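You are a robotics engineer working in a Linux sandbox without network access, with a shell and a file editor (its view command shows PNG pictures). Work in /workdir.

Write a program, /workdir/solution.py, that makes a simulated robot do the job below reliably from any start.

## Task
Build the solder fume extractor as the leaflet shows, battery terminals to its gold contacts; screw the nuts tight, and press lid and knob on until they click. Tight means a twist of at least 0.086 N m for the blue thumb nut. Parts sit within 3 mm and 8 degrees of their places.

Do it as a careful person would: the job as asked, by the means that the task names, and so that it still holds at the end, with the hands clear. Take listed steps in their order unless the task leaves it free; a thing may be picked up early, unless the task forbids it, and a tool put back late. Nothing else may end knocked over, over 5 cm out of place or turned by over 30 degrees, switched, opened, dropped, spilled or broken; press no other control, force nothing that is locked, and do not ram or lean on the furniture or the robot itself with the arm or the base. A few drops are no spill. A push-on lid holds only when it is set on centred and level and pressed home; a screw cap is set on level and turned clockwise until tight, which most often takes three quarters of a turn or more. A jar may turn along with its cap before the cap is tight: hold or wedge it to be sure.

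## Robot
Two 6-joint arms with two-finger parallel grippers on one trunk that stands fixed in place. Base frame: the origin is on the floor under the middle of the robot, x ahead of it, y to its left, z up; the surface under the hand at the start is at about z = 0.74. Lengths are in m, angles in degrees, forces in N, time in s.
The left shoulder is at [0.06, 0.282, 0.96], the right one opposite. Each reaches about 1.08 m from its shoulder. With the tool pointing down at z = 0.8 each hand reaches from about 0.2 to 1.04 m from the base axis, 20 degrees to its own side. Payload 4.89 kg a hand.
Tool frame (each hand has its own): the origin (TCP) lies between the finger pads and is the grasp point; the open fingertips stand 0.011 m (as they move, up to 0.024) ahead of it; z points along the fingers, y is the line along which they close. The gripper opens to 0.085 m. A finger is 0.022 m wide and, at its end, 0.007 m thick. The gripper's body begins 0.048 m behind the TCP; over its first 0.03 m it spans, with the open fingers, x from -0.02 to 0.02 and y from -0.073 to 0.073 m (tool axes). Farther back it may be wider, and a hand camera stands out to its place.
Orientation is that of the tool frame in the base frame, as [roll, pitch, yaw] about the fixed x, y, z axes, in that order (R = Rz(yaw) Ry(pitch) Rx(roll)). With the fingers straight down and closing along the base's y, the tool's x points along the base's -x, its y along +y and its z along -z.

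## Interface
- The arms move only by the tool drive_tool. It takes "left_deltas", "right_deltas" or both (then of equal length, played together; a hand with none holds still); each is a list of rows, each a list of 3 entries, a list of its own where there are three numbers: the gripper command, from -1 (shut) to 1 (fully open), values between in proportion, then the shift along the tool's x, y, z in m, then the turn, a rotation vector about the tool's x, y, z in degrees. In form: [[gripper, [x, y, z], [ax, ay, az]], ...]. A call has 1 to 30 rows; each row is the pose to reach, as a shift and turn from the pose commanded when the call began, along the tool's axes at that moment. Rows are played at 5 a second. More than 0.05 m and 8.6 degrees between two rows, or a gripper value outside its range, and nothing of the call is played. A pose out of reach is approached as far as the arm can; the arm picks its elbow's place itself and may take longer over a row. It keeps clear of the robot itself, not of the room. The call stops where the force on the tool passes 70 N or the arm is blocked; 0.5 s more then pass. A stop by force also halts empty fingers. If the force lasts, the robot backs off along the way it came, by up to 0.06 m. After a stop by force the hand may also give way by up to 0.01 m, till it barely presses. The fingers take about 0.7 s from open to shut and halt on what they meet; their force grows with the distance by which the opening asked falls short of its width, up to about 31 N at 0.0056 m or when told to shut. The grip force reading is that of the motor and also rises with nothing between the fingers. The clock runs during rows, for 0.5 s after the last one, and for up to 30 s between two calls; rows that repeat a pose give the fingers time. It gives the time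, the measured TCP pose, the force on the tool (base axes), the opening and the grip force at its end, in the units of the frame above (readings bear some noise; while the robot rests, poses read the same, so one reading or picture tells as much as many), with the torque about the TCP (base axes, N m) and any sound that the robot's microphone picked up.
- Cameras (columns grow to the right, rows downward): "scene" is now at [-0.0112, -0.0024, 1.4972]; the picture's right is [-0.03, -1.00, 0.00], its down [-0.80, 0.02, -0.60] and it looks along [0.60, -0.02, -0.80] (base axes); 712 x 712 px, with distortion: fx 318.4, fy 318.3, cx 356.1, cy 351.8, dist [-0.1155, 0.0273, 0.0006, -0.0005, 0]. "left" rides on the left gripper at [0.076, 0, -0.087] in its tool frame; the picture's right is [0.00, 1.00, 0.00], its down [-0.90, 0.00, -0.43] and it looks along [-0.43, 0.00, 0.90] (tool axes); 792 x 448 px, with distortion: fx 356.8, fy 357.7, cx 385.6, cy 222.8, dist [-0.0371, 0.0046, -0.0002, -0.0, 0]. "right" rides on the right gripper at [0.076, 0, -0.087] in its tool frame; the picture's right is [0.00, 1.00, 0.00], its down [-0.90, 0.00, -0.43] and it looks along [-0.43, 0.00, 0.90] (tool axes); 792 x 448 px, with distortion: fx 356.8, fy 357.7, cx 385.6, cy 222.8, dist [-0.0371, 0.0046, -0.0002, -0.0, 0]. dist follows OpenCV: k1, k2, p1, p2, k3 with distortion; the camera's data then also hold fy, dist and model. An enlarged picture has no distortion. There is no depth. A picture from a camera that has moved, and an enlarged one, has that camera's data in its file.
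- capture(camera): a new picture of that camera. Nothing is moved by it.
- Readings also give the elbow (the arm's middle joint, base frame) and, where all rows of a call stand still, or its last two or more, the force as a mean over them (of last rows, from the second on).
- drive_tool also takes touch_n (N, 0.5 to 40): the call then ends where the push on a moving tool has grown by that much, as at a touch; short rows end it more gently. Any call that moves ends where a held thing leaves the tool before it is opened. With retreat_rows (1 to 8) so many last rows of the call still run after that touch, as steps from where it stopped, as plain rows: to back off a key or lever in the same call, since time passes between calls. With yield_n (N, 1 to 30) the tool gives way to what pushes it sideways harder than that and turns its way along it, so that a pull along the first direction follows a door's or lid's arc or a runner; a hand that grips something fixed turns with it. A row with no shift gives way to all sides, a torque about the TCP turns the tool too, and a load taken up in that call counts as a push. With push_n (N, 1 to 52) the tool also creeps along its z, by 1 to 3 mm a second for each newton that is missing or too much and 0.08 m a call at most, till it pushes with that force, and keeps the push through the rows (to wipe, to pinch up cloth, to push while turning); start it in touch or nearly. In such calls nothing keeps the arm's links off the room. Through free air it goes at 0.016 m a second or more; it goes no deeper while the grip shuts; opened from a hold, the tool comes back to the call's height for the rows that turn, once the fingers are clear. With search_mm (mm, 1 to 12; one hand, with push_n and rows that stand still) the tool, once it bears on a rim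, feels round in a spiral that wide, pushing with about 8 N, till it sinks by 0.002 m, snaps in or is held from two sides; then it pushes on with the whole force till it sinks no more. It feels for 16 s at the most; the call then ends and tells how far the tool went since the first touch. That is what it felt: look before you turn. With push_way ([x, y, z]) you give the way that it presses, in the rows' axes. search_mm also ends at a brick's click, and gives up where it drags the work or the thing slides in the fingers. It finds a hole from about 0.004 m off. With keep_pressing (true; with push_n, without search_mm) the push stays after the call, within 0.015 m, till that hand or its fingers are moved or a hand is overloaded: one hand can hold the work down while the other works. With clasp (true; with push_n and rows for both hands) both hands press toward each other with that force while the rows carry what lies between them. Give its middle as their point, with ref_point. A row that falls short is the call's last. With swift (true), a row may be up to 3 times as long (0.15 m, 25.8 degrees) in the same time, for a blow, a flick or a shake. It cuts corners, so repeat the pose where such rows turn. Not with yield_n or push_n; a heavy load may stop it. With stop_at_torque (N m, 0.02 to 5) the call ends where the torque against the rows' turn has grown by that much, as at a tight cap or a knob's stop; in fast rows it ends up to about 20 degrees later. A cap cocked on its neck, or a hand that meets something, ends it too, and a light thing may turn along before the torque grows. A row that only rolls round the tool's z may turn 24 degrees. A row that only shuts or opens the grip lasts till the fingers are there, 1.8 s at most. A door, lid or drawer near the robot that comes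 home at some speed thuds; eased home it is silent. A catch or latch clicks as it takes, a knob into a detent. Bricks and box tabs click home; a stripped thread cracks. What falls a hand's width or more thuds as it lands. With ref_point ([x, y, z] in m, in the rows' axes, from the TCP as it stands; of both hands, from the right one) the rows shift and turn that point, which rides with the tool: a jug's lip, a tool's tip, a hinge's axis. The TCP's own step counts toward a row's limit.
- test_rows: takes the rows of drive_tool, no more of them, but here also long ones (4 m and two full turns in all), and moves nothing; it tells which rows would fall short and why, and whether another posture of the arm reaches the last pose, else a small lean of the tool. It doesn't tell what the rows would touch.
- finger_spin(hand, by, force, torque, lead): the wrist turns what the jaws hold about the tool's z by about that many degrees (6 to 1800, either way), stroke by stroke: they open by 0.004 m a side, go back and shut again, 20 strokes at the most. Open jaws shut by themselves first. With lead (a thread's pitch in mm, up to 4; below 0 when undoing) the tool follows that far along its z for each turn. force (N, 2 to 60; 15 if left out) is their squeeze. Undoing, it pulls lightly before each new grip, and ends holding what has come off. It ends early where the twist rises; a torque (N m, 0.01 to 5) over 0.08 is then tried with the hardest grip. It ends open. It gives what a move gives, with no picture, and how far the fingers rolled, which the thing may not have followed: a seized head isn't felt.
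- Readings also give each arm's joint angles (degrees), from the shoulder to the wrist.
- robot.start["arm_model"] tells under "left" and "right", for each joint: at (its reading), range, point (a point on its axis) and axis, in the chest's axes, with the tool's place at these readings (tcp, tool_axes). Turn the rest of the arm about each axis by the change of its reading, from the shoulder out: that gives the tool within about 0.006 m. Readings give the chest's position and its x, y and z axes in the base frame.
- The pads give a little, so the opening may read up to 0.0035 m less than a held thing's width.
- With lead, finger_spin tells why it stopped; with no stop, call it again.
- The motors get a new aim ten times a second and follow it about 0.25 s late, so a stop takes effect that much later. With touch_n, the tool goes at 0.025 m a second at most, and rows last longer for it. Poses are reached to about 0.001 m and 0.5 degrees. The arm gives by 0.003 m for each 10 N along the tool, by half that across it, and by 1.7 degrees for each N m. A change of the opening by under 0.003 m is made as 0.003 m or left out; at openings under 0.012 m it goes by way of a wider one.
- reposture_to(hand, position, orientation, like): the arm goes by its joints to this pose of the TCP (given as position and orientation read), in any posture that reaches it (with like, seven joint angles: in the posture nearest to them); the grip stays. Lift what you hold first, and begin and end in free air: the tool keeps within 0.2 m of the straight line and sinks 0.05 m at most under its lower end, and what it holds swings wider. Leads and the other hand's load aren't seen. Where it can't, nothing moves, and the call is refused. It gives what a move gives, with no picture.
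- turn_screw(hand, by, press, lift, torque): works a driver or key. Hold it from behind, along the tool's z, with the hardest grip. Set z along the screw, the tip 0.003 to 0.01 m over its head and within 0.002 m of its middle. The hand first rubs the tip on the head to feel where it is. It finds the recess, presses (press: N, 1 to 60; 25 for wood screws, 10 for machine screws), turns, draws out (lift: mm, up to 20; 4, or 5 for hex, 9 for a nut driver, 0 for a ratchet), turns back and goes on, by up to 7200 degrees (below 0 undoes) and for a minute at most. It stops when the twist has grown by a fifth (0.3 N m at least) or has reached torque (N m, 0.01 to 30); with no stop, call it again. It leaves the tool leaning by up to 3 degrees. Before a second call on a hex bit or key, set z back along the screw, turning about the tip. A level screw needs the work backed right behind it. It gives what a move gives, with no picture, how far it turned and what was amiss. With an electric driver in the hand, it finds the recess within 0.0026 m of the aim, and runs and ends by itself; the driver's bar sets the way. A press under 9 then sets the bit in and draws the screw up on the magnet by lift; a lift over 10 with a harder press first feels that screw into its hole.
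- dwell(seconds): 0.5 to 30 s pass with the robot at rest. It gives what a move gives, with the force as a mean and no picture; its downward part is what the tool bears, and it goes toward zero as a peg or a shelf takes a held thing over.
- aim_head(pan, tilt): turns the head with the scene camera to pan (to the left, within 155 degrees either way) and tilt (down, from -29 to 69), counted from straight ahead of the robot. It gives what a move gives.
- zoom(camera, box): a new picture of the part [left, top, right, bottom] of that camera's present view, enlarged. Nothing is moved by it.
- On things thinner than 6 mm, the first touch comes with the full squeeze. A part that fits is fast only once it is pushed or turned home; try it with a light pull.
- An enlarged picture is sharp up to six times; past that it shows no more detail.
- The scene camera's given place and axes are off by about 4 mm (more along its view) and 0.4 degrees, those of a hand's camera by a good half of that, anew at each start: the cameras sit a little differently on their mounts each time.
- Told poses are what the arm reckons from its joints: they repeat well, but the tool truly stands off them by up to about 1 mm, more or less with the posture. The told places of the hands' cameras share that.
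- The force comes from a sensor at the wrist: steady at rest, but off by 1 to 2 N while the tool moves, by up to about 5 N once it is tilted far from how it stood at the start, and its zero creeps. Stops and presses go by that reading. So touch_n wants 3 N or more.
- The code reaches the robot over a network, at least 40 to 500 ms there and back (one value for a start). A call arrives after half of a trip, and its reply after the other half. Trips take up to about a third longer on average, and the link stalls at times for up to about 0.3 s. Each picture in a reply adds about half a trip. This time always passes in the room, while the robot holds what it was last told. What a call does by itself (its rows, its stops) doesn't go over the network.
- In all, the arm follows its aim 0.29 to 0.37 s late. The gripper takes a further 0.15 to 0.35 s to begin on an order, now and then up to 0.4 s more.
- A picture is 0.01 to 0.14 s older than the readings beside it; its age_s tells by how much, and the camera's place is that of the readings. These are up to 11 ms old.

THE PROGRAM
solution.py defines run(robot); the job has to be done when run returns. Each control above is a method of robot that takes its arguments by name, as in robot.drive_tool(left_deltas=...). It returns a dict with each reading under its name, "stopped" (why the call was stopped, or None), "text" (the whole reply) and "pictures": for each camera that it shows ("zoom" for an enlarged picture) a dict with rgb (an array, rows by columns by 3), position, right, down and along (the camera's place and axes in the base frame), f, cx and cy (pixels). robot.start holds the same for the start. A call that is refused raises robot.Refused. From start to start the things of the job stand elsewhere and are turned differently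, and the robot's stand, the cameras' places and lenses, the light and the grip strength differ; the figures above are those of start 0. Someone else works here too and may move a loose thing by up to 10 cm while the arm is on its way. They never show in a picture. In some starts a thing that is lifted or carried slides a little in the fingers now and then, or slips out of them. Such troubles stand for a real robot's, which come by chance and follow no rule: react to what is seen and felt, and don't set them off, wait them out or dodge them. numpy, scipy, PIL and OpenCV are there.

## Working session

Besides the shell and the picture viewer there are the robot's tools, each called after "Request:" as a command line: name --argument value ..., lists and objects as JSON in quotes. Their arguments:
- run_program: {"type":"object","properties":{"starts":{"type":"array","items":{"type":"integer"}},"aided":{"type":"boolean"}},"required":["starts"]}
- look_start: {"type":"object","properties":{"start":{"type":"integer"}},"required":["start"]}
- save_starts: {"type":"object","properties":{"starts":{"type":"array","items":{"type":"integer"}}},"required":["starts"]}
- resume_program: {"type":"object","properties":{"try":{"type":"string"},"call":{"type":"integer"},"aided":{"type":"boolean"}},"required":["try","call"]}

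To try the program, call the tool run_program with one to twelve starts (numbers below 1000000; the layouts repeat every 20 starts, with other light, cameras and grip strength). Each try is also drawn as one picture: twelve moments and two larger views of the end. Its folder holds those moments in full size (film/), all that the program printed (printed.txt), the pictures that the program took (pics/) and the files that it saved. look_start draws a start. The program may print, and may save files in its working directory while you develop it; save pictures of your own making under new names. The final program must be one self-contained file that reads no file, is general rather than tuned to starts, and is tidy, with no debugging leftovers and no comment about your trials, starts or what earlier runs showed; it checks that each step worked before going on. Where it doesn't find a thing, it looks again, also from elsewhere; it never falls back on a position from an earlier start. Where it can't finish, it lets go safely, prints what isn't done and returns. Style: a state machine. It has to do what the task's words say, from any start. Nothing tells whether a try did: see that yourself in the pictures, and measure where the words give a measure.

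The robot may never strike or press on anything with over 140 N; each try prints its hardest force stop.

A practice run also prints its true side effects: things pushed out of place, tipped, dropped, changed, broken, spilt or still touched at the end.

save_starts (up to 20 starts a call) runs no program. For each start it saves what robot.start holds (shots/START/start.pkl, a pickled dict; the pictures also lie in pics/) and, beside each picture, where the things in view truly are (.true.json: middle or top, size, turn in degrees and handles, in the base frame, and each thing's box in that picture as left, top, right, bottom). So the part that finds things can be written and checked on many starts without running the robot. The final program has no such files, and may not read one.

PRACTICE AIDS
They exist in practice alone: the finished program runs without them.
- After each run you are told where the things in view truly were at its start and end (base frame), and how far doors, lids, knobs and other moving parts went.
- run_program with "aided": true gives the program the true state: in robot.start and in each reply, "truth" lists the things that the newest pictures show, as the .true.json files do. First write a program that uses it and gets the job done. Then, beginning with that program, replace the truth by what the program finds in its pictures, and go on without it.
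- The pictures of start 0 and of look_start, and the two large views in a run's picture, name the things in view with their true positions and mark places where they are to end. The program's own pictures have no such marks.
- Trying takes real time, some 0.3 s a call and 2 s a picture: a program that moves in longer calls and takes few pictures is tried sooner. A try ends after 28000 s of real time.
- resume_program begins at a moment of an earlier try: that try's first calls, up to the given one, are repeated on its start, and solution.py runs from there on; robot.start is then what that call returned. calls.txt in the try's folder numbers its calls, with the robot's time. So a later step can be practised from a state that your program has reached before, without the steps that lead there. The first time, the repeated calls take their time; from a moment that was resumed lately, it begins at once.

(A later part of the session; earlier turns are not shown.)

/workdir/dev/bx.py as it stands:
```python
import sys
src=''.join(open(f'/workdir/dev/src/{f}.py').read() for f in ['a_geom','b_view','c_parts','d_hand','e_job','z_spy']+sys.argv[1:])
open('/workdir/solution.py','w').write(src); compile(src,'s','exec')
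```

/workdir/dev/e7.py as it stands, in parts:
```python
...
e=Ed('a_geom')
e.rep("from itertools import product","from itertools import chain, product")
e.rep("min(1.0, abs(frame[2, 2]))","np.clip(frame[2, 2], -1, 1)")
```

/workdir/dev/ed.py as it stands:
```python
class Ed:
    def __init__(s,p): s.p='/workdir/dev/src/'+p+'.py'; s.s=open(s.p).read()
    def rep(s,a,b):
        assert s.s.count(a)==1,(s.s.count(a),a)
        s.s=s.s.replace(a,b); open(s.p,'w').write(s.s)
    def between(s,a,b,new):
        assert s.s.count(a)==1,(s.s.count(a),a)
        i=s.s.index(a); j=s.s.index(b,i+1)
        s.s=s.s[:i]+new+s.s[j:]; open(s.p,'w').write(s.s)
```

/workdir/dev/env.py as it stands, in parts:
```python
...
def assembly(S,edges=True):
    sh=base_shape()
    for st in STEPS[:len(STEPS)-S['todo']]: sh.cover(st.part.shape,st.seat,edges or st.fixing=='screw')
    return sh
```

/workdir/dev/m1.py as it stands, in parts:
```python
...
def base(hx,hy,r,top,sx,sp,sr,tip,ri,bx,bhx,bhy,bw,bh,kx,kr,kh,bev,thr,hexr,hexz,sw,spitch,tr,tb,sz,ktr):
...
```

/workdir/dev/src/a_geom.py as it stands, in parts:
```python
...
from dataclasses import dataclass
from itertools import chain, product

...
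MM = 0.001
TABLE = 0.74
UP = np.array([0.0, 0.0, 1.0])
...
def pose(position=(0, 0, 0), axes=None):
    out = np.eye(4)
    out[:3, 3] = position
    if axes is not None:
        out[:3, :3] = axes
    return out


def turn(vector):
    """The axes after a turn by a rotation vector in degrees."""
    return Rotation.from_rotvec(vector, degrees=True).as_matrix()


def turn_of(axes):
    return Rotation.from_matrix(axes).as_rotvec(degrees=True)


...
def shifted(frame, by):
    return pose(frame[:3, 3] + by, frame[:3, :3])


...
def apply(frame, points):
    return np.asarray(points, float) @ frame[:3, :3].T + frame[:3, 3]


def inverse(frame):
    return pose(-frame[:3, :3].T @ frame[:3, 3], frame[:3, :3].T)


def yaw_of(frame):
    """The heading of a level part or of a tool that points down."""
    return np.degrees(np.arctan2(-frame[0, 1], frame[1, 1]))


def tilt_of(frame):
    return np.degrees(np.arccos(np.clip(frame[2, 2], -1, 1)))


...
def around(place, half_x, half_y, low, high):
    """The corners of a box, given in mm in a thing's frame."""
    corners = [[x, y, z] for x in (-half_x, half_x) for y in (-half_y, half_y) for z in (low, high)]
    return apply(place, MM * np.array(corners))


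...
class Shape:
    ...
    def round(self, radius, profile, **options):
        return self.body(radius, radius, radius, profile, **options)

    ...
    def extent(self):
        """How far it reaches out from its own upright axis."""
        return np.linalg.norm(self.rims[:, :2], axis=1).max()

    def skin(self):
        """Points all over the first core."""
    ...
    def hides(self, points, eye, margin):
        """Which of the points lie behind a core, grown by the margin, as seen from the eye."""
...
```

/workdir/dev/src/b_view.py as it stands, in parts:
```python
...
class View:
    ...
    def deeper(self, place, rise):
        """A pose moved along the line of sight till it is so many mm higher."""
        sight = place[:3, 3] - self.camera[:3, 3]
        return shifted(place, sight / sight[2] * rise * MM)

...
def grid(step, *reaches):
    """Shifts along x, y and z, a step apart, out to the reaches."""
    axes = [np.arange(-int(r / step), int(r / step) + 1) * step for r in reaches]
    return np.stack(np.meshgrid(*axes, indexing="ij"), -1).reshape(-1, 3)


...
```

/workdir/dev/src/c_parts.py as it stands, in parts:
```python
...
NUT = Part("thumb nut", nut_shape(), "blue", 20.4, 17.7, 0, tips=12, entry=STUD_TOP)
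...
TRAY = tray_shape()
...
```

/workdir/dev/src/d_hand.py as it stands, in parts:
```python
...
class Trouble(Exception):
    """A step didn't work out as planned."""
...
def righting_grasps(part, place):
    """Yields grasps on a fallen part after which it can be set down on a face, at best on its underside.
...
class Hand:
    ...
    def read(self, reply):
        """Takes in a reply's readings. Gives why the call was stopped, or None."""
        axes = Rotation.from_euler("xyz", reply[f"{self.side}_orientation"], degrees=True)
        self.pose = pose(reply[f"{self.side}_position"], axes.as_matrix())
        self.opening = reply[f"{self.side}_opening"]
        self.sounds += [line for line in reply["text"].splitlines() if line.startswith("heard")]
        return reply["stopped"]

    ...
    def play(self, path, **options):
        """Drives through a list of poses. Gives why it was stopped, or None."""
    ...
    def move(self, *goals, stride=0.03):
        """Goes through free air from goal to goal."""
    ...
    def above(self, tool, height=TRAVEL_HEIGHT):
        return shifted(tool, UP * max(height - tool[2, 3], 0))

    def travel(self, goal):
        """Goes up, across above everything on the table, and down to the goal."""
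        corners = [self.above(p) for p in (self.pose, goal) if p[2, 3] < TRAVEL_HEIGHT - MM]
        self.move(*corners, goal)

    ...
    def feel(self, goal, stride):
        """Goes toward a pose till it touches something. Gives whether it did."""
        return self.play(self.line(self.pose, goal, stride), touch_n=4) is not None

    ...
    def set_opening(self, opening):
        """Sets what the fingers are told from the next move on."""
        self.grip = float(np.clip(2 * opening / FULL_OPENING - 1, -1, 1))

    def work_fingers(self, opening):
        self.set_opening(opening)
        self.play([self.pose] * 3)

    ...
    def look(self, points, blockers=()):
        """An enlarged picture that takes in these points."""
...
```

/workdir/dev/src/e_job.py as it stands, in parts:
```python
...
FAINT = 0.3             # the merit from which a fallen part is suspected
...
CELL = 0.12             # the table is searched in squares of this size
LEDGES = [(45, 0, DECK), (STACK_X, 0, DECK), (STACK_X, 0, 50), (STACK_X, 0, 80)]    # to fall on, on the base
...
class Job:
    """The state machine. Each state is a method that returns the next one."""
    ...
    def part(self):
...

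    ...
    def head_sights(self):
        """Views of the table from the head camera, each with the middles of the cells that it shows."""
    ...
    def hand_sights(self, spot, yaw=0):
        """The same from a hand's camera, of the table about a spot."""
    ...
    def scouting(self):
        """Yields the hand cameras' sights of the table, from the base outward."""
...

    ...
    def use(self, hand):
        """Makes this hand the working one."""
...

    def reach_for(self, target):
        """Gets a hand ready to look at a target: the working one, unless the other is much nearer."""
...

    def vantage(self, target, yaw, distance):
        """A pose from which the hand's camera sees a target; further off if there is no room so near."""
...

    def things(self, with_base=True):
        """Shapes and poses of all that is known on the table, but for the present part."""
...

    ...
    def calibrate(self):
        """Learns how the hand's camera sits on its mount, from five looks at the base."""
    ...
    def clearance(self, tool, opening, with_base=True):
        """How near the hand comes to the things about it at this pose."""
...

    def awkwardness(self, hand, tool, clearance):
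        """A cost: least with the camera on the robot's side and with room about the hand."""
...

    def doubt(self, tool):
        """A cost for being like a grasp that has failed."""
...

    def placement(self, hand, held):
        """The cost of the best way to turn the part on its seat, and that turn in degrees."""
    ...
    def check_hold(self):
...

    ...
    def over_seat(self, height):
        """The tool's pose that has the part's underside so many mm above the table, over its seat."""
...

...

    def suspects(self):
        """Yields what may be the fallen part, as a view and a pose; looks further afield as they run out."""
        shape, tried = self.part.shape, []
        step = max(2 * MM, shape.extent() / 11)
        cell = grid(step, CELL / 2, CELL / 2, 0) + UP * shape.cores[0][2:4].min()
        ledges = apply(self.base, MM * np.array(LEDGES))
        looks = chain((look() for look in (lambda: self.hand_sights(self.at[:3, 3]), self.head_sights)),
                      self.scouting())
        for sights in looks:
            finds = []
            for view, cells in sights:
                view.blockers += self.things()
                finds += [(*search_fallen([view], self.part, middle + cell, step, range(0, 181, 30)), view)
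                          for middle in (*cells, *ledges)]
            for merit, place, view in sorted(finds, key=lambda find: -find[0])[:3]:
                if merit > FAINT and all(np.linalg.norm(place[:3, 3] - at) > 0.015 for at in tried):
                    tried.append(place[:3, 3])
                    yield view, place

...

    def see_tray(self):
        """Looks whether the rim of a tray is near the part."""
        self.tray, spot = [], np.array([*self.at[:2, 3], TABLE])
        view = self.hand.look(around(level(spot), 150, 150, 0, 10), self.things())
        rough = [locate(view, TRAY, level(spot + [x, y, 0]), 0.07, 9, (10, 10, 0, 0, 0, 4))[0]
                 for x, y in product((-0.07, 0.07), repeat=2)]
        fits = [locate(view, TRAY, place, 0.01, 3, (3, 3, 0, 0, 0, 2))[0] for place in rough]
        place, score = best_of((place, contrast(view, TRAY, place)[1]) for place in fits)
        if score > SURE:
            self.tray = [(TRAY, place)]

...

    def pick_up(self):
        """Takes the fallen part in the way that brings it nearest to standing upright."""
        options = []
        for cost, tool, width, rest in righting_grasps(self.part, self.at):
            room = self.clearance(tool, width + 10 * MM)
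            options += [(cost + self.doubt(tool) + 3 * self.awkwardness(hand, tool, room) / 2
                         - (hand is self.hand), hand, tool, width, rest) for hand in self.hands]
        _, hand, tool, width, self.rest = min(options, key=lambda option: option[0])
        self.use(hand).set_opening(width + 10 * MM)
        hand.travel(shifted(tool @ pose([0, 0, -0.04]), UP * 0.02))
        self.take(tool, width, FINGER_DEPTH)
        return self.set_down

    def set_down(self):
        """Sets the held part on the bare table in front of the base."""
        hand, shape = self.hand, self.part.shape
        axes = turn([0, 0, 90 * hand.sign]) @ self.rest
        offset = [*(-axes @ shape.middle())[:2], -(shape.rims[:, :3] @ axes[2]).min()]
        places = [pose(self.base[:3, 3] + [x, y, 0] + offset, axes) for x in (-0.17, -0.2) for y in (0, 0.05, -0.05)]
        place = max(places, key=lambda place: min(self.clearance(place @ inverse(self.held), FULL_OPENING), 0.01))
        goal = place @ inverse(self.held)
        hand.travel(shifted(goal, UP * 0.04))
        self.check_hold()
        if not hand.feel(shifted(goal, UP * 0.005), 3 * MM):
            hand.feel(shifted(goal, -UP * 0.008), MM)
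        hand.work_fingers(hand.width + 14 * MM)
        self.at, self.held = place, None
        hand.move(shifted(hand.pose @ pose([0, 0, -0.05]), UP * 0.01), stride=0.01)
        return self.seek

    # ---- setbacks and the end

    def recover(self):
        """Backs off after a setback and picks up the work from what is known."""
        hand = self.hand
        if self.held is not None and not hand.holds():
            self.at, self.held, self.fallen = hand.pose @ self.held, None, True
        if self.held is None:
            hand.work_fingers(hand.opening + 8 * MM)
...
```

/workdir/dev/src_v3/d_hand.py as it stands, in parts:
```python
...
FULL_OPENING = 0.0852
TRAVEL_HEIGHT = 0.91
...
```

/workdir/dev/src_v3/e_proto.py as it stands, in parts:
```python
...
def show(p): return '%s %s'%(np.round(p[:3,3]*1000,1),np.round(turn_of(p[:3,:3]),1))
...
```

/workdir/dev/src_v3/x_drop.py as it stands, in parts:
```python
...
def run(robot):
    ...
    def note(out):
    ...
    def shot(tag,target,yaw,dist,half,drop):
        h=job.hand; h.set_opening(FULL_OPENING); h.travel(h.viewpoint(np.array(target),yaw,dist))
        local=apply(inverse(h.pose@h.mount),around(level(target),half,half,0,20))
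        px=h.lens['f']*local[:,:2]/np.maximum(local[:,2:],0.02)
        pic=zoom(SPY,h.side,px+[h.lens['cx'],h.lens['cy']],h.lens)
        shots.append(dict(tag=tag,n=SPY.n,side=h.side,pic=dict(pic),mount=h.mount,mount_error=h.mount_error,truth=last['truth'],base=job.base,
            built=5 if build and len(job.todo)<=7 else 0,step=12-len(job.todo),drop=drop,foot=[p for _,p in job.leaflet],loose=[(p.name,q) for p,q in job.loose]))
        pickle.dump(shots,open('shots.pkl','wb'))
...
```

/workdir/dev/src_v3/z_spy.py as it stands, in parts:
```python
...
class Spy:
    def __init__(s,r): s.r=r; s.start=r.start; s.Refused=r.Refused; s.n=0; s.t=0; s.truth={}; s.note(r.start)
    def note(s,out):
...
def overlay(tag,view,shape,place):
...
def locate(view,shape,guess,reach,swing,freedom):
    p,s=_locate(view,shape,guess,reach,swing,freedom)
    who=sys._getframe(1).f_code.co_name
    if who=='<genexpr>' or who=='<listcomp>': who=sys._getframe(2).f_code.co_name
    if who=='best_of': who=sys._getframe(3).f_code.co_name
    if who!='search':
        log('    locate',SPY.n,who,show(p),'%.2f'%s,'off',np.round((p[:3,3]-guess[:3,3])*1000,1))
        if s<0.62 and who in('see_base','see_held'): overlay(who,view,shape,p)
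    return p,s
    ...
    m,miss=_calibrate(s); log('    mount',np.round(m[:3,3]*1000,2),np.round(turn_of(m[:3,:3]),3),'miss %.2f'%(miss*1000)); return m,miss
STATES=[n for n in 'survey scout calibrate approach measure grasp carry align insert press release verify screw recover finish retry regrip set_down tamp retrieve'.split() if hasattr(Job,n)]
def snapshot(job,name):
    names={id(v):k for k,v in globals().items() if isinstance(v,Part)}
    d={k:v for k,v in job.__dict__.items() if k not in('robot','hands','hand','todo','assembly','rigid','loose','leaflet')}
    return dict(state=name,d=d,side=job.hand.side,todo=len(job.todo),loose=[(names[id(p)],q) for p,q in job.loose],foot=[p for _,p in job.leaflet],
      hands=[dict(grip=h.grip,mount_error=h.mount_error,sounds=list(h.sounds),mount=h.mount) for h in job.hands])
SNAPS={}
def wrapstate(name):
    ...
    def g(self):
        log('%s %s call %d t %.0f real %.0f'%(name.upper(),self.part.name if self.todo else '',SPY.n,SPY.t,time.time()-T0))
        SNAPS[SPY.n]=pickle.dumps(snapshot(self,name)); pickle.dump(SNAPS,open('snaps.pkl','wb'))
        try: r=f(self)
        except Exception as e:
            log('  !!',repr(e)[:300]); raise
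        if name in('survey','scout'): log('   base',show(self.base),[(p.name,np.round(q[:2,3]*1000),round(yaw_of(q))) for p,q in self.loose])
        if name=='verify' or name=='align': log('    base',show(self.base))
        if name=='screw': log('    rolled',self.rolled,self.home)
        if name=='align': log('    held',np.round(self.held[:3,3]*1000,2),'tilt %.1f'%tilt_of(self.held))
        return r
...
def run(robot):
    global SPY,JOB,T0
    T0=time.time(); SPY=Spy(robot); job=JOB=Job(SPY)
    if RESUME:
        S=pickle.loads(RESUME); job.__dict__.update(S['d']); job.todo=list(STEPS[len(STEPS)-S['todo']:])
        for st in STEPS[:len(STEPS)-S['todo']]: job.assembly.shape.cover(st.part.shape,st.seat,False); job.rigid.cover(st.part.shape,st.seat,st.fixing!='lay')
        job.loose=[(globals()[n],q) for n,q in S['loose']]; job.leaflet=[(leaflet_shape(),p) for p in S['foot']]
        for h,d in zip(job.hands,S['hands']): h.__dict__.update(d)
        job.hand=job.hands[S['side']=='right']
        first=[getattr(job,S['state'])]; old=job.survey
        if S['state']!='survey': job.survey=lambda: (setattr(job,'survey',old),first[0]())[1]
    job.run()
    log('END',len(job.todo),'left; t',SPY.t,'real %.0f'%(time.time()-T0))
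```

```bash
cd /workdir/dev; cp -r src src_v4; cat > e8.py <<'EOF'
from ed import Ed
e=Ed('e_job')
e.between('    def suspects(self):','    def see_tray(self):','''    def lookouts(self):
        """Yields sights of the table: of where the part was lost, of all of it, then piece by piece."""
        yield self.hand_sights(self.at[:3, 3])
        yield self.head_sights()
        yield from self.scouting()

    def suspects(self):
        """Yields what may be the fallen part, each as the view that shows it and a pose."""
        shape, tried = self.part.shape, []
        step = max(2 * MM, shape.extent() / 11)
        cell = grid(step, CELL / 2, CELL / 2, 0) + UP * shape.cores[0][2:4].min()
        for sights in self.lookouts():
            finds = []
            for view, cells in sights:
                view.blockers += self.things()
                for middle in (*cells, *apply(self.base, MM * np.array(LEDGES))):
                    merit, place = search_fallen([view], self.part, middle + cell, step, range(0, 181, 30))
                    finds.append((merit, view, place))
            for merit, view, place in sorted(finds, key=lambda find: -find[0])[:3]:
                if merit > FAINT and all(np.linalg.norm(place[:3, 3] - at) > 0.015 for at in tried):
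                    tried.append(place[:3, 3])
                    yield view, place

    def examine(self, first_view, guess):
        """Looks closely at a suspect from the two sides that show it best. Gives its merit and pose."""
        shape, back = self.part.shape, inverse(self.base)
        middle = pose(apply(guess, shape.middle()))
        hand = self.reach_for(middle[:3, 3])
        if hand.mount_error is None:
            self.calibrate()
        step, size = max(1.5 * MM, shape.extent() / 12), shape.extent() / MM + 15
        line = [first_view.deeper(middle, rise) for rise in np.arange(-30, 31, step / MM)]
        line = [spot for spot in line if spot[2, 3] > TABLE]
        frame = np.vstack([around(end, size, size, 0, 0) for end in (line[0], line[-1])])

        def cost(tool):
            eye = (back @ tool @ hand.mount)[:3, 3]
            hidden = self.assembly.shape.hides(apply(back @ guess, shape.skin()), eye, 0)
            return 5 * hidden.mean() + self.awkwardness(hand, tool, 1)

        views = []
        tools = [self.vantage(middle[:3, 3], yaw, 0.23) for yaw in (0, 70, -70, 135, -135)]
        for tool in sorted(tools, key=cost)[:2]:
            hand.travel(tool)
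            views.append(hand.look(frame, self.things()))
        spots = np.vstack([apply(spot, grid(step, 0.013, 0.013, 0)) for spot in line])
        return search_fallen(views, self.part, spots, step, range(0, 181, 15))

''')
e.between('    def pick_up(self):','    # ---- setbacks and the end','''    def pick_up(self):
        """Takes the fallen part in the way that brings it nearest to standing upright."""
        options = []
        for cost, tool, width, rest in righting_grasps(self.part, self.at):
            room = self.clearance(tool, width + 10 * MM)
            for hand in self.hands:
                extra = self.doubt(tool) + 1.5 * self.awkwardness(hand, tool, room) - (hand is self.hand)
                options.append((cost + extra, hand, tool, width, rest))
        _, hand, tool, width, self.rest = min(options, key=lambda option: option[0])
        self.use(hand).set_opening(width + 10 * MM)
        hand.travel(shifted(tool @ pose([0, 0, -0.04]), UP * 0.02))
        self.take(tool, width, FINGER_DEPTH)
        return self.set_down

    def set_down(self):
        """Sets the held part on the bare table in front of the base."""
        hand, shape = self.hand, self.part.shape
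        axes = turn([0, 0, 90 * hand.sign]) @ self.rest
        offset = [*(-axes @ shape.middle())[:2], -(shape.rims[:, :3] @ axes[2]).min()]
        goals = [pose(self.base[:3, 3] + [x, y, 0] + offset, axes) @ inverse(self.held)
                 for x, y in product((-0.19, -0.16), (0, 0.06, -0.06))]
        goal = max(goals, key=lambda tool: min(self.clearance(tool, FULL_OPENING), 0.01))
        hand.travel(shifted(goal, UP * 0.04))
        self.check_hold()
        if not hand.feel(shifted(goal, UP * 0.005), 3 * MM):
            hand.feel(shifted(goal, -UP * 0.008), MM)
        hand.work_fingers(hand.width + 14 * MM)
        self.at, self.held = goal @ self.held, None
        hand.move(shifted(hand.pose @ pose([0, 0, -0.05]), UP * 0.01), stride=0.01)
        return self.seek

''')
a=Ed('a_geom'); a.rep('from itertools import chain, product','from itertools import product')
z=Ed('z_spy')
z.rep("retry regrip set_down tamp retrieve'","retry set_down tamp seek pick_up'")
z.rep("if k not in('robot','hands','hand','todo','assembly','rigid','loose','leaflet')}","if k not in('robot','hands','hand','todo','assembly','rigid','loose','leaflet','tray','sounds')}")
z.rep("foot=[p for _,p in job.leaflet],","foot=[p for _,p in job.leaflet],tray=[p for _,p in job.tray],sounds=list(job.sounds),")
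z.rep("sounds=list(h.sounds),mount=h.mount)","width=h.width,mount=h.mount)")
z.rep("        job.hand=job.hands[S['side']=='right']","        job.hand=job.hands[S['side']=='right']; job.tray=[(TRAY,p) for p in S['tray']]; job.sounds[:]=S['sounds']")
z.rep("'tilt %.1f'%tilt_of(self.held))","'tilt %.1f'%(180-tilt_of(self.held)))")
z.rep("STATES=[n for n","""def truly(job,place):
    c=apply(place,UP*job.part.height/2*MM); T=[t for t in SPY.last if t['name']==TRUE[job.part.name]]
    if not T: return 'truth unseen'
    t=min(T,key=lambda t:np.linalg.norm(np.array(t['centre'])-c))
    return 'truth d %.1f tilt %s at %s'%(1000*np.linalg.norm(np.array(t['centre'])-c),t.get('tilt'),t['centre'])
_examine=Job.examine
def examine(self,view,guess):
    log('   suspect',SPY.n,show(guess),'tilt %.0f'%tilt_of(guess),'real %.0f'%(time.time()-T0))
    m,p=_examine(self,view,guess)
    log('   EXAMINED',SPY.n,'%.2f'%m,show(p),'tilt %.0f'%tilt_of(p) if p is not None else '',truly(self,p) if p is not None else '','real %.0f'%(time.time()-T0))
    return m,p
Job.examine=examine
_search_fallen=search_fallen
def search_fallen(views,part,*a):
    m,p=_search_fallen(views,part,*a)
    if p is not None and len(views)>1:
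        for k,v in enumerate(views): overlay('ex%d'%k,v,part.shape,p)
    elif m>0.25: log('    fallen? %.2f'%m,show(p),'tilt %.0f'%tilt_of(p))
    return m,p
_take=Job.take
def take(self,goal,width,depth):
    if self.fallen: log('   take',self.hand.side,show(goal),'slant %.0f'%(180-tilt_of(goal)),'yaw %.0f'%yaw_of(goal),'width %.1f'%(width*1000),'rest tilt %.0f'%tilt_of(self.rest),'room %.1f'%(1000*self.clearance(goal,width+0.01)),'tray',len(self.tray))
    return _take(self,goal,width,depth)
Job.take=take
STATES=[n for n""")
z.rep("        seen={}\n","        seen={}\n        if out.get('truth'): s.last=out['truth']\n")
z.rep("s.truth={}; s.note(r.start)","s.truth={}; s.last=[]; s.note(r.start)")
z.rep("if who!='search':","if who not in('search','see_tray'):")
EOF
python3 e8.py
cat > src/x_slip.py <<'EOF'

# ==== dev: let parts fall on their way, to practise the recovery ====
import random
CHANCE=0.55; ONLY=None
_carry=Job.carry; DONE=set(); RND=[]
def carry(job):
    if not RND: RND.append(random.Random(int(abs(SPY.start['left_position'][0])*1e6)+int(abs(SPY.start['right_position'][1])*1e7)))
    rnd=RND[0]; n=len(job.todo)
    if n in DONE: return _carry(job)
    DONE.add(n)
    if rnd.random()>CHANCE*(0.6 if job.part is NUT else 1) or (ONLY and n not in ONLY): return _carry(job)
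    h=job.hand; job.twist=job.placement(h,job.held)[1]
    goal=job.over_seat(135); low=job.over_seat(job.part.entry+8)
    path=[]; start=h.pose
    for g in [h.above(p) for p in (h.pose,goal) if p[2,3]<TRAVEL_HEIGHT-MM]+[goal]:
        path+=h.line(start,g,0.03); start=g
    path+=[goal]*1+h.line(goal,low,0.02)+[low]*2
    k=rnd.randrange(1,len(path)-2)
    if k>20: h.play(path[:k-10]); path=path[k-10:]; k=10
    steps=[inverse(h.pose)@g for g in path[:k+3]]
    shut=h.grip; h.set_opening((job.part.width+10)*MM)
    rows=[[shut if i<k else h.grip,s[:3,3].tolist(),turn_of(s[:3,:3]).tolist()] for i,s in enumerate(steps)]
    h.read(SPY.drive_tool(**{h.side+'_deltas':rows}))
    h.move(h.above(h.pose))
    h.grip=shut; h.play([h.pose]*3)
    log('DROP',job.part.name,'call',SPY.n,np.round((path[k]@job.held)[:3,3]*1000))
    raise Trouble('let fall for practice')
Job.carry=carry
EOF
python3 bx.py x_slip && echo ok; cat v/h2.txt
```

```text
ok
```

Request:
run_program --starts '[80]' --aided true

```text
start 80: the program ran to its end; ended at 1690 s after 495 calls; force stops 0; side effects: none; picture: runs/017_start80/film.png
truly, at the start (base frame, m): extractor base middle [0.57, -0.04, 0.787], turned -37.0 degrees; carbon filter middle [0.657, -0.213, 0.752], turned -86.0 degrees; dust filter middle [0.662, -0.295, 0.751], turned -86.0 degrees; fan duct middle [0.547, 0.239, 0.76], turned -90.0 degrees; extractor fan middle [0.547, 0.145, 0.756], turned -90.0 degrees; finger guard middle [0.651, 0.239, 0.75], turned -90.0 degrees; nine volt battery middle [0.55, -0.21, 0.752], turned -86.0 degrees; battery lid middle [0.555, -0.274, 0.754], turned -86.0 degrees; speed knob middle [0.559, -0.336, 0.752], turned -86.0 degrees; blue thumb nut middle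 [0.622, 0.173, 0.754], turned -90.0 degrees; blue thumb nut middle [0.672, 0.173, 0.754], turned -90.0 degrees; blue thumb nut middle [0.622, 0.123, 0.754], turned -90.0 degrees; blue thumb nut middle [0.672, 0.123, 0.754], turned -90.0 degrees; filter parts tray middle [0.602, -0.269, 0.746], turned -86.0 degrees; fan parts tray middle [0.599, 0.192, 0.746], turned -90.0 degrees; yellow plug middle [0.427, 0.635, 0.746], turned -90.0 degrees
truly, at the end (base frame, m): extractor base middle [0.569, -0.038, 0.787], turned -38.0 degrees; fan duct middle [0.535, -0.012, 0.778], turned -128.0 degrees; extractor fan middle [0.536, -0.012, 0.806], turned -128.0 degrees; finger guard middle [0.536, -0.012, 0.825], turned -128.0 degrees; battery lid middle [0.592, -0.056, 0.773], turned -38.0 degrees; speed knob middle [0.624, -0.081, 0.774], turned -115.0 degrees; blue thumb nut middle [0.5, -0.017, 0.832], turned -159.0 degrees; blue thumb nut middle [0.54, -0.048, 0.832], turned 74.0 degrees; blue thumb nut middle [0.57, -0.008, 0.832], turned 152.0 degrees; blue thumb nut middle [0.531, 0.023, 0.832], turned -99.0 degrees; orange workshop t-shirt middle [0.609, -0.539, 0.776], its own corners (two of the hem, then the upper outer ends) [[0.613, -0.458, 0.742], [0.632, -0.534, 0.741], [0.511, -0.555, 0.741], [0.682, -0.478, 0.743]], the middle of its top edge [0.557, -0.629, 0.742], 17% lying open; yellow plug middle [0.427, 0.635, 0.746], turned -90.0 degrees; filter parts tray middle [0.602, -0.269, 0.746], turned -86.0 degrees; fan parts tray middle [0.599, 0.192, 0.746], turned -90.0 degrees
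finger guard: a close look doesn't show it
finger guard: let fall for practice
thumb nut: let fall for practice
thumb nut: let fall for practice
speed knob: let fall for practice
The fume extractor is built.
```

```bash
cd /workdir/runs/017_start80; grep -nE "^(DROP|SEEK|PICK_UP|SET_DOWN|RECOVER|SURVEY|SCOUT|END)|EXAMINED|suspect|fallen\?|  take|!!" log.txt | cut -c1-220; cat /workdir/dev/v/h2.txt
```

```text
1:SURVEY carbon filter call 4 t 2 real 3
171:  !! Trouble("a close look doesn't show it")
172:RECOVER finger guard call 140 t 256 real 246
173:SURVEY finger guard call 142 t 261 real 248
183:DROP finger guard call 160 [538. -14. 875.]
184:RECOVER finger guard call 160 t 301 real 294
185:SEEK finger guard call 162 t 304 real 295
186:    fallen? 0.46 [538.1 -14.  818.5] [-0.1  0.1 74.3] tilt 0
187:    fallen? 0.43 [518.1 -14.  843.9] [-0.6  2.8 -0.7] tilt 3
188:   suspect 164 [538.1 -14.  818.5] [-0.1  0.1 74.3] tilt 0 real 327
189:   EXAMINED 168 0.86 [537.3 -14.  819.8] [   0.    -0.1 -127.1] tilt 0 truth d 1.7 tilt 0 at [0.537, -0.015, 0.825] real 370
298:DROP thumb nut call 254 [532.  22. 842.]
299:RECOVER thumb nut call 254 t 801 real 928
300:SEEK thumb nut call 256 t 804 real 929
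301:    fallen? 0.70 [669.3 122.  747.3] [   6.2   -0.5 -179.3] tilt 4
302:   suspect 258 [669.3 122.  747.3] [   6.2   -0.5 -179.3] tilt 4 real 943
303:   EXAMINED 262 0.72 [673.1 124.8 744.9] [   3.6    0.9 -102.8] tilt 3 truth d 1.9 tilt 0 at [0.672, 0.123, 0.754] real 965
360:DROP thumb nut call 306 [566.  68. 875.]
361:RECOVER thumb nut call 306 t 1061 real 1468
362:SEEK thumb nut call 308 t 1064 real 1472
363:    fallen? 0.79 [562.5  51.8 761.7] [  0.  177.9   1.2] tilt 178
364:    fallen? 0.79 [561.4  51.5 763.9] [-179.2    0.    -4. ] tilt 177
365:    fallen? 0.50 [537.6  32.7 799.6] [-13.9 -37.2 -56.1] tilt 38
366:   suspect 310 [561.4  51.5 763.9] [-179.2    0.    -4. ] tilt 177 real 1488
367:   EXAMINED 314 0.81 [563.8  52.3 760.6] [  40.1 -175.1    0.9] tilt 179 truth d 1.5 tilt 180 at [0.563, 0.051, 0.75] real 1520
368:PICK_UP thumb nut call 315 t 1084 real 1535
369:   take left [564.6  66.1 768.8] [119.5 113.1 -21.9] slant 21 yaw -93 width 17.7 rest tilt 90 room 6.0 tray 1
372:SET_DOWN thumb nut call 321 t 1114 real 1562
378:SEEK thumb nut call 326 t 1132 real 1594
379:    fallen? 0.62 [297.3 -12.9 751. ] [ 80.6  60.9 -80.9] tilt 90
380:   suspect 328 [297.3 -12.9 751. ] [ 80.6  60.9 -80.9] tilt 90 real 1607
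381:   EXAMINED 332 0.80 [297.7 -12.7 749.7] [ 81.4  60.9 -81.1] tilt 90 truth d 1.2 tilt 90 at [0.294, -0.023, 0.749] real 1634
382:PICK_UP thumb nut call 333 t 1146 real 1656
383:   take left [291.3 -34.5 769.4] [-97.5 130.4  17.4] slant 20 yaw 74 width 17.7 rest tilt 0 room 126.4 tray 0
386:SET_DOWN thumb nut call 338 t 1180 real 1678
390:SEEK thumb nut call 344 t 1199 real 1710
391:    fallen? 0.83 [393.9 -37.5 733.4] [  35.9  -11.2 -151. ] tilt 27
392:   suspect 346 [393.9 -37.5 733.4] [  35.9  -11.2 -151. ] tilt 27 real 1719
393:   EXAMINED 350 0.79 [381.  -36.5 740.3] [ 0.1 -0.9 77.4] tilt 1 truth d 1.1 tilt 0 at [0.38, -0.037, 0.75] real 1748
512:DROP speed knob call 452 [ 559. -336.  826.]
513:RECOVER speed knob call 452 t 1551 real 2156
514:SEEK speed knob call 454 t 1554 real 2157
515:    fallen? 0.39 [ 482.2 -303.   752.6] [-0.7 65.5  5.2] tilt 66
516:    fallen? 0.44 [ 476.6 -258.6  752.4] [ 98.1  -0.7 150.6] tilt 66
517:    fallen? 0.43 [ 586.8 -438.4  751.6] [-2.  40.   0.3] tilt 40
518:    fallen? 0.83 [ 558.6 -332.6  741.9] [ -7.1  -1.6 179.8] tilt 5
519:    fallen? 0.48 [ 506.7 -197.6  756.7] [  4.3 -94.6   4.1] tilt 95
520:    fallen? 0.44 [ 691.5 -457.5  760.7] [-141.9   36.3   73.2] tilt 125
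521:    fallen? 0.40 [ 678.  -346.8  755. ] [ -43.7   -2.2 -174.2] tilt 28
522:    fallen? 0.47 [ 675.7 -224.3  749.5] [ 46.2  -4.1 173.2] tilt 30
523:    fallen? 0.65 [ 594.5 -117.7  762.9] [-12.1  29.1  57.6] tilt 30
524:   suspect 456 [ 558.6 -332.6  741.9] [ -7.1  -1.6 179.8] tilt 5 real 2194
525:   EXAMINED 460 0.70 [ 557.4 -332.8  744.2] [ 0.3 -0.3 51.1] tilt 0 truth d 1.1 tilt 0 at [0.558, -0.333, 0.752] real 2239
575:END 0 left; t 1690.3 real 2337
4 60 233 battery t 90 BAD 0.12 d15.4 tilt 86
5 60 250 battery lid t 12 BAD 0.73 d3.2 tilt 81
13 62 36 carbon filter t 7 BAD 0.45 d4.7 tilt 12
26 64 36 carbon filter t 0 BAD 0.30 d5.3 tilt 14
35 64 194 battery t 90 BAD 0.38 d8.7 tilt 150
37 65 37 carbon filter t 0 BAD 0.39 d5.0 tilt 1
41 thumb nut none
46 65 218 speed knob t 0 OK  0.55 d1.5 tilt 1
60 67 79 fan duct t 170 BAD 1.00 d0.8 tilt 9
74 69 52 dust filter t 147 BAD 0.96 d2.5 tilt 32
97 71 77 fan t 90 BAD 0.44 d6.2 tilt 99
99 71 142 battery t 90 BAD 0.59 d7.2 tilt 151
91 ok; merit [0.55 0.65 0.82] time [15. 44. 90.]
false [(np.float64(0.36), 'speed knob', 80), (np.float64(0.36), 'carbon filter', 62), (np.float64(0.35), 'speed knob', 20), (np.float64(0.31), 'fan', 4), (np.float64(0.31), 'carbon filter', 86), (np.float64(0.3), 'speed knob', 68), (np.float64(0.26), 'carbon filter', 2), (np.float64(0.25), 'speed knob', 0), (np.float64(0.24), 'speed knob', 96), (np.float64(0.19), 'carbon filter', 38)]
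```

View /workdir/runs/017_start80/film.png

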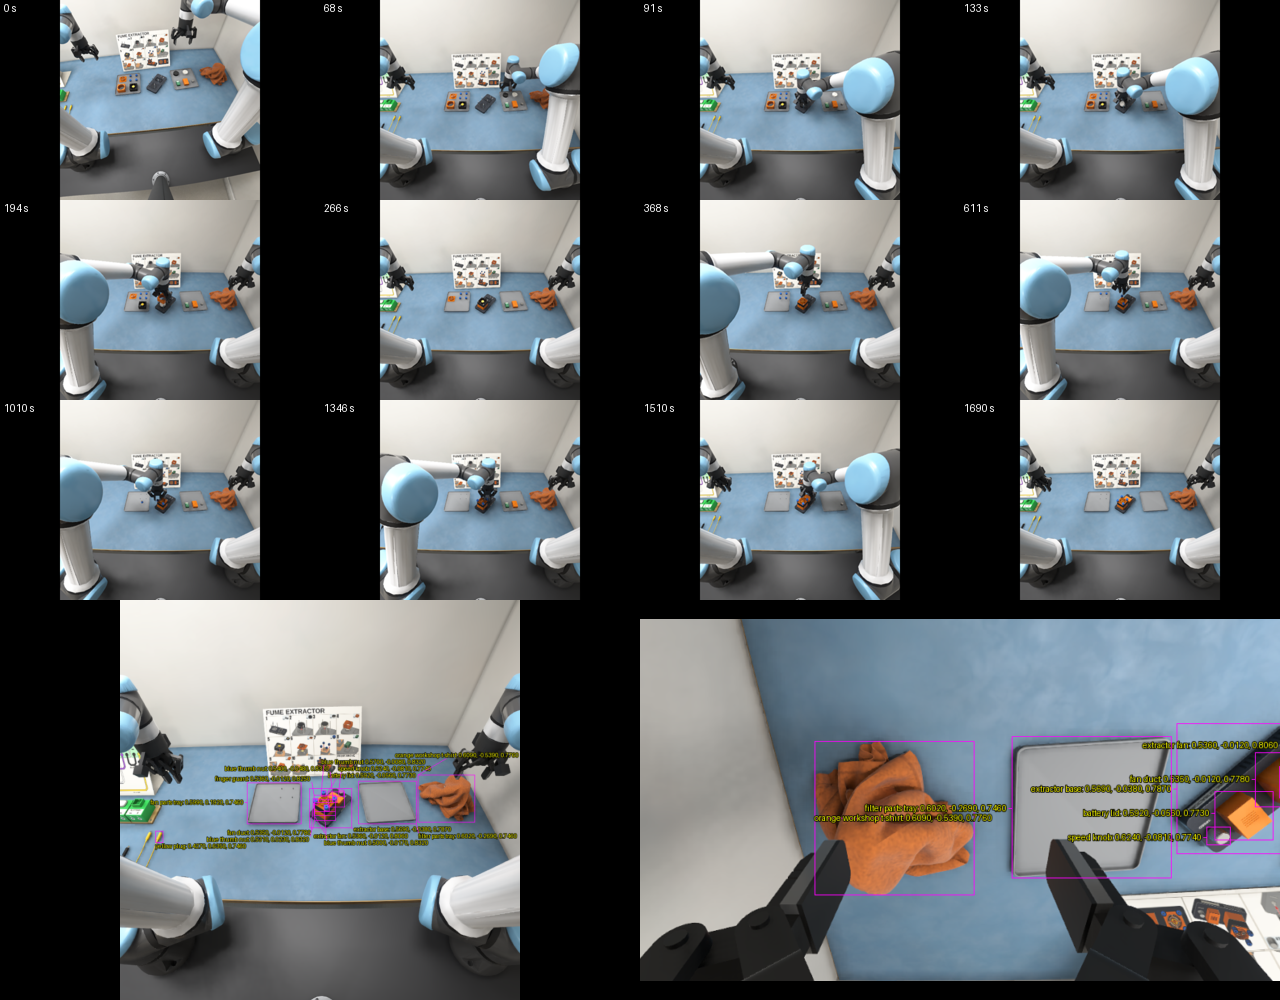

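```bash
cd /workdir/runs/017_start80; sed -n '160,200p;366,400p' log.txt | cut -c1-250; ls pics | sed -n 1,5p; ls *.jpg
```

```text
    locate 136 see_placed [538.1 -14.  794.1] [ -0.1  -0.4 -37.1] 0.96 off [ 0.4  0.1 -0. ]
    locate 136 see_placed [537.9 -14.  794.3] [ -0.2  -0.2 -37.1] 0.96 off [ 0.3  0.2 -3.8]
    locate 136 see_placed [535.7 -13.1 803.2] [ -1.2  -0.2 -37.2] 0.53 off [-2.   1.1  0.1]
    base [571.2 -39.5 740.1] [ -0.    0.  -37.1]
APPROACH finger guard call 136 t 248 real 237
    search 138 finger guard [('1.00', '[652.2 239.7 743.9] [-0.   0.   0.1]'), ('0.71', '[652.3 239.7 743.5] [  0.    0.  -22.9]')]
MEASURE finger guard call 138 t 252 real 242
   TRUTH 139 finger guard [0.623, 0.249, 0.75] -89.0 tilt 0
    locate 140 measure [656.6 238.1 743.2] [-0.   0.  -0.6] 0.10 off [ 4.4 -1.6 -0.7]
    locate 140 measure [658.3 239.4 739.2] [-0.   0.   1.5] 0.14 off [ 4.3 -0.3 -0.7]
    locate 140 measure [651.3 242.1 748. ] [-0.   0.  -1.9] 0.16 off [1.  2.5 0.1]
  !! Trouble("a close look doesn't show it")
RECOVER finger guard call 140 t 256 real 246
SURVEY finger guard call 142 t 261 real 248
   base [571.2 -39.5 740.1] [ -0.    0.  -37.1] [('battery lid', array([ 558., -281.]), -86), ('battery', array([ 555., -218.]), -86), ('finger guard', array([626., 244.]), 1), ('speed knob', array([ 564., -345.]), 0), ('thumb nut', array([676., 168.
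APPROACH finger guard call 149 t 266 real 270
    search 151 finger guard [('1.00', '[623.7 249.7 744. ] [-0.   0.   0.8]'), ('0.79', '[623.9 249.7 743.6] [-0.   0.  22.4]')]
MEASURE finger guard call 151 t 281 real 279
    locate 153 measure [623.6 249.7 744.4] [-0.  -0.   0.8] 0.99 off [-0.1 -0.   0.3]
    locate 153 measure [623.6 249.7 744.4] [-0.  -0.   0.8] 0.99 off [-2.  -0.1  4.3]
    locate 153 measure [623.6 249.7 744.4] [-0.   0.   0.8] 0.99 off [ 1.8  0.  -3.7]
GRASP finger guard call 153 t 285 real 283
     # 155 288.9 left {'touch_n': 4} [0.6238, 0.2496, 0.7712] [-180.0, 0.2, -179.0] F [0.4, -0.2, 0.2] 0.0583  []
DROP finger guard call 160 [538. -14. 875.]
RECOVER finger guard call 160 t 301 real 294
SEEK finger guard call 162 t 304 real 295
    fallen? 0.46 [538.1 -14.  818.5] [-0.1  0.1 74.3] tilt 0
    fallen? 0.43 [518.1 -14.  843.9] [-0.6  2.8 -0.7] tilt 3
   suspect 164 [538.1 -14.  818.5] [-0.1  0.1 74.3] tilt 0 real 327
   EXAMINED 168 0.86 [537.3 -14.  819.8] [   0.    -0.1 -127.1] tilt 0 truth d 1.7 tilt 0 at [0.537, -0.015, 0.825] real 370
VERIFY finger guard call 169 t 339 real 382
    locate 171 see_base [570.9 -39.5 740.3] [ -0.   -0.  -37.1] 0.87 off [-0.2  0.   0.3]
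    rigid 171 0.88 [-0.  0.  0.]
    locate 172 see_placed [537.6 -13.7 819.8] [ -0.3   0.1 -37.3] 0.97 off [0.2 0.4 0.3]
    locate 172 see_placed [537.6 -13.7 819.9] [ -0.3   0.1 -37.3] 0.97 off [ 0.1  0.4 -3.7]
    locate 172 see_placed [536.4 -14.  828.5] [  0.3   0.4 -37.4] 0.38 off [-1.   0.2 -0.1]
    base [570.9 -39.5 740.3] [ -0.   -0.  -37.1]
APPROACH thumb nut call 172 t 372 real 387
    search 174 thumb nut [('0.78', '[622.7 173.8 744.3] [-0.  0.  0.]')]
MEASURE thumb nut call 174 t 376 real 390
    locate 176 measure [623.1 174.  743.6] [0. 0. 0.] 0.95 off [ 0.4  0.2 -0.7]
   suspect 310 [561.4  51.5 763.9] [-179.2    0.    -4. ] tilt 177 real 1488
   EXAMINED 314 0.81 [563.8  52.3 760.6] [  40.1 -175.1    0.9] tilt 179 truth d 1.5 tilt 180 at [0.563, 0.051, 0.75] real 1520
PICK_UP thumb nut call 315 t 1084 real 1535
   take left [564.6  66.1 768.8] [119.5 113.1 -21.9] slant 21 yaw -93 width 17.7 rest tilt 90 room 6.0 tray 1
     # 318 1109.5 left {'touch_n': 4} [0.5649, 0.0656, 0.7689] [-179.8, 20.8, 87.2] F [-1.2, -2.3, 0.4] 0.0275  []
   TRUTH 321 blue thumb nut [0.564, 0.051, 0.78] -9.0 tilt 180
SET_DOWN thumb nut call 321 t 1114 real 1562
   TRUTH 322 blue thumb nut [0.423, 0.009, 0.892] 134.0 tilt 114
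   TRUTH 323 blue thumb nut [0.38, -0.034, 0.789] 180.0 tilt 89
   TRUTH 324 blue thumb nut [0.38, -0.034, 0.768] -180.0 tilt 89
     # 324 1127.4 left {'touch_n': 4} [0.3904, -0.0146, 0.7784] [108.2, -40.5, -26.7] F [-0.6, -6.8, -0.4] 0.0176 z 28.4 ['stopped in row 9 (left hand): touch; the c']
   TRUTH 325 blue thumb nut [0.296, -0.024, 0.749] -16.0 tilt 90
SEEK thumb nut call 326 t 1132 real 1594
    fallen? 0.62 [297.3 -12.9 751. ] [ 80.6  60.9 -80.9] tilt 90
   suspect 328 [297.3 -12.9 751. ] [ 80.6  60.9 -80.9] tilt 90 real 1607
   EXAMINED 332 0.80 [297.7 -12.7 749.7] [ 81.4  60.9 -81.1] tilt 90 truth d 1.2 tilt 90 at [0.294, -0.023, 0.749] real 1634
PICK_UP thumb nut call 333 t 1146 real 1656
   take left [291.3 -34.5 769.4] [-97.5 130.4  17.4] slant 20 yaw 74 width 17.7 rest tilt 0 room 126.4 tray 0
     # 336 1176.1 left {'touch_n': 4} [0.2913, -0.0345, 0.7698] [179.8, 20.5, -106.7] F [1.2, -0.8, -0.2] 0.0275  []
   TRUTH 338 blue thumb nut [0.294, -0.024, 0.779] -17.0 tilt 90
SET_DOWN thumb nut call 338 t 1180 real 1678
   TRUTH 339 blue thumb nut [0.355, -0.039, 0.893] 179.0 tilt 17
     # 341 1192.7 left {'touch_n': 4} [0.3803, -0.0569, 0.7674] [-179.8, -69.9, 89.5] F [2.1, -0.2, -1.6] 0.0173 z 4.9 []
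     # 342 1195.2 left {'touch_n': 4} [0.38, -0.0576, 0.7618] [-179.6, -70.0, 89.3] F [3.0, -2.0, -0.8] 0.0173 z -0.7 ['stopped in row 9 (left hand): touch; the c']
SEEK thumb nut call 344 t 1199 real 1710
    fallen? 0.83 [393.9 -37.5 733.4] [  35.9  -11.2 -151. ] tilt 27
   suspect 346 [393.9 -37.5 733.4] [  35.9  -11.2 -151. ] tilt 27 real 1719
   EXAMINED 350 0.79 [381.  -36.5 740.3] [ 0.1 -0.9 77.4] tilt 1 truth d 1.1 tilt 0 at [0.38, -0.037, 0.75] real 1748
MEASURE thumb nut call 351 t 1213 real 1769
    locate 353 measure [381.4 -36.3 740.1] [ 0.  -0.  77.4] 0.91 off [ 0.4  0.2 -0.2]
    locate 353 measure [381.5 -36.3 739.8] [ 0.  -0.  77.4] 0.90 off [-1.3  0.2  3.5]
    locate 353 measure [381.2 -36.3 740.5] [ 0.  -0.  77.4] 0.92 off [ 2.   0.2 -3.7]
GRASP thumb nut call 353 t 1239 real 1775
     # 355 1242.8 left {'touch_n': 4} [0.3818, -0.0366, 0.7769] [-180.0, 0.1, 180.0] F [-0.9, -0.5, 0.3] 0.032  []
CARRY thumb nut call 358 t 1248 real 1786
000_left.json
000_left.png
000_right.json
000_right.png
000_scene.json
f168_ex0.jpg
f168_ex1.jpg
f262_ex0.jpg
f262_ex1.jpg
f314_ex0.jpg
f314_ex1.jpg
f332_ex0.jpg
f332_ex1.jpg
f350_ex0.jpg
f350_ex1.jpg
f460_ex0.jpg
f460_ex1.jpg
f482_see_held.jpg
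```

```bash
cd /workdir/runs/017_start80; python3 - <<'EOF'
import cv2,glob,numpy as np
fs=sorted(glob.glob('pics/32[6-9]*png')+glob.glob('pics/33[0-4]*png'));print(fs)
ims=[cv2.resize(cv2.imread(f),(600,340)) for f in fs[:3]+['f332_ex0.jpg','f314_ex0.jpg','f482_see_held.jpg']]
cv2.imwrite('/workdir/dev/v/m.png',np.vstack([np.hstack(ims[i:i+2]) for i in (0,2,4)]))
EOF
sed -n '530,575p' log.txt | cut -c1-200
```

```text
[]
GRASP speed knob call 463 t 1628 real 2256
     # 465 1631.7 right {'touch_n': 4} [0.5578, -0.3333, 0.7732] [-179.8, 0.0, -179.8] F [-1.6, -1.0, -0.4] 0.0331  []
CARRY speed knob call 467 t 1635 real 2260
    locate 469 see_base [568.5 -37.9 739.4] [ -0.   -0.  -37.5] 0.93 off [ 0.2 -0.1 -0.6]
    rigid 469 0.93 [ 0. -0. -0.]
ALIGN speed knob call 469 t 1639 real 2265
     # 471 1645.5 right {'touch_n': 4} [0.6241, -0.0809, 0.8132] [179.9, 0.1, 142.5] F [-1.8, -0.7, -0.3] 0.0193 z 44.1 []
    locate 472 see_held [624.4 -80.6 783.1] [ 0.1 -0.2 13.4] 1.00 off [ 0.7 -0.3 -0.2]
    locate 472 see_held [624.5 -80.6 783.1] [ 0.1 -0.2 13.4] 1.00 off [-0.5  0.6  2.3]
    locate 472 see_held [624.4 -80.6 783.2] [ 0.1 -0.2 13.4] 1.00 off [ 1.9 -1.3 -2.6]
    locate 473 see_base [568.5 -38.1 739.5] [  0.   -0.  -37.6] 0.93 off [-0.  -0.2 -0.5]
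    base [568.5 -38.1 739.5] [  0.   -0.  -37.5]
    held [-0.52  0.67 29.84] tilt 0.1
INSERT speed knob call 473 t 1646 real 2272
     # 474 1648.0 right {'touch_n': 4} [0.6239, -0.0809, 0.8067] [-179.8, -0.3, 142.5] F [-1.9, -0.7, -0.5] 0.0193 z 37.4 []
     # 476 1651.0 right {'touch_n': 4} [0.6235, -0.0807, 0.8034] [-179.8, -0.3, 142.5] F [-1.2, -0.9, 0.0] 0.0193 z 34.1 ['stopped in row 7 (right hand): touch; the ']
PRESS speed knob call 476 t 1651 real 2276
     # 477 1653.4 right {'push_n': 14} [0.624, -0.0806, 0.794] [180.0, -0.1, 142.5] F [-3.6, -2.4, 14.8] 0.0193 z 24.7 []
     # 478 1655.8 right {'push_n': 21} [0.6243, -0.0804, 0.7866] [180.0, -0.1, 142.5] F [-4.8, -3.6, 20.1] 0.0196 z 17.3 []
     # 479 1658.2 right {'push_n': 28} [0.6243, -0.0804, 0.7866] [180.0, -0.1, 142.5] F [-7.2, -5.0, 29.1] 0.0196 z 17.3 []
     # 480 1660.6 right {'push_n': 38} [0.6243, -0.0804, 0.7866] [180.0, 0.0, 142.5] F [-9.7, -6.1, 38.0] 0.0196 z 17.3 []
     # 481 1663.0 right {'push_n': 2} [0.6239, -0.0806, 0.7869] [-179.8, -0.2, 142.5] F [0.6, -2.1, 2.1] 0.0196 z 17.6 []
    locate 482 see_held [625.4 -81.9 758.7] [ 0.1  0.2 13.4] 0.43 off [ 1.6 -1.5  1.6]
    locate 482 see_held [626.3 -82.5 757.1] [ 0.1  0.2 13.4] 0.39 off [ 1.3 -1.   2.5]
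    locate 482 see_held [624.6 -81.2 760.3] [ 0.1  0.2 13.4] 0.45 off [ 2.1 -1.8  0.7]
RELEASE speed knob call 482 t 1663 real 2306
VERIFY speed knob call 484 t 1668 real 2313
    locate 485 see_base [568.5 -38.  739.2] [ -0.   -0.  -37.5] 0.97 off [ 0.1  0.1 -0.8]
    rigid 485 0.97 [ 0.  -0.  -0.1]
    locate 486 see_placed [623.6 -80.6 766.1] [ -0.4  -0.  -37.5] 0.98 off [-0.5 -0.   0.9]
    locate 486 see_placed [622.7 -79.7 770.1] [ -0.4  -0.5 -37.5] 0.96 off [-1.3  0.9  0.9]
    locate 486 see_placed [622.5 -79.6 770.8] [ -0.3  -0.6 -37.5] 0.94 off [-1.5  1.  -3.4]
    base [568.5 -38.  739.2] [ -0.   -0.  -37.5]
TAMP speed knob call 486 t 1668 real 2316
     # 488 1675.5 right {'touch_n': 4} [0.6242, -0.0809, 0.8082] [179.9, 0.1, 142.2] F [-1.7, -0.7, 0.5] 0.0  ['stopped in row 18 (right hand): touch; the']
     # 489 1677.8 right {'push_n': 14} [0.6246, -0.0806, 0.8069] [179.8, 0.1, 142.2] F [-4.9, -2.4, 13.9] 0.0  ['heard: snap']
     # 490 1680.2 right {'push_n': 2} [0.6246, -0.0805, 0.807] [179.8, 0.1, 142.2] F [-2.2, -0.9, 2.3] 0.0  []
VERIFY speed knob call 492 t 1685 real 2333
    locate 493 see_base [568.7 -38.2 739.4] [ -0.   -0.  -37.5] 0.99 off [ 0.1 -0.2 -0.6]
    rigid 493 0.99 [-0. -0. -0.]
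    locate 494 see_placed [624.2 -80.9 764.7] [ -0.5   0.1 -37.5] 0.96 off [ 0.1 -0.1 -0.7]
    locate 494 see_placed [624.1 -80.8 765. ] [ -0.5   0.2 -37.5] 0.96 off [-0.1 -0.1 -4.4]
    locate 494 see_placed [623.  -79.7 770. ] [ -0.2  -0.6 -37.5] 0.95 off [-1.2  1.  -4.4]
    base [568.6 -38.2 739.4] [ -0.   -0.  -37.5]
FINISH  call 494 t 1685 real 2335
END 0 left; t 1690.3 real 2337Traceback (most recent call last):
  File "<stdin>", line 4, in <module>
    return _nx.concatenate(arrs, 1, dtype=dtype, casting=casting)
           ~~~~~~~~~~~~~~~^^^^^^^^^^^^^^^^^^^^^^^^^^^^^^^^^^^^^^^
ValueError: need at least one array to concatenate
```

View /workdir/dev/v/m.png

```text
The path /workdir/dev/v/m.png does not exist. Please provide a valid path.
```

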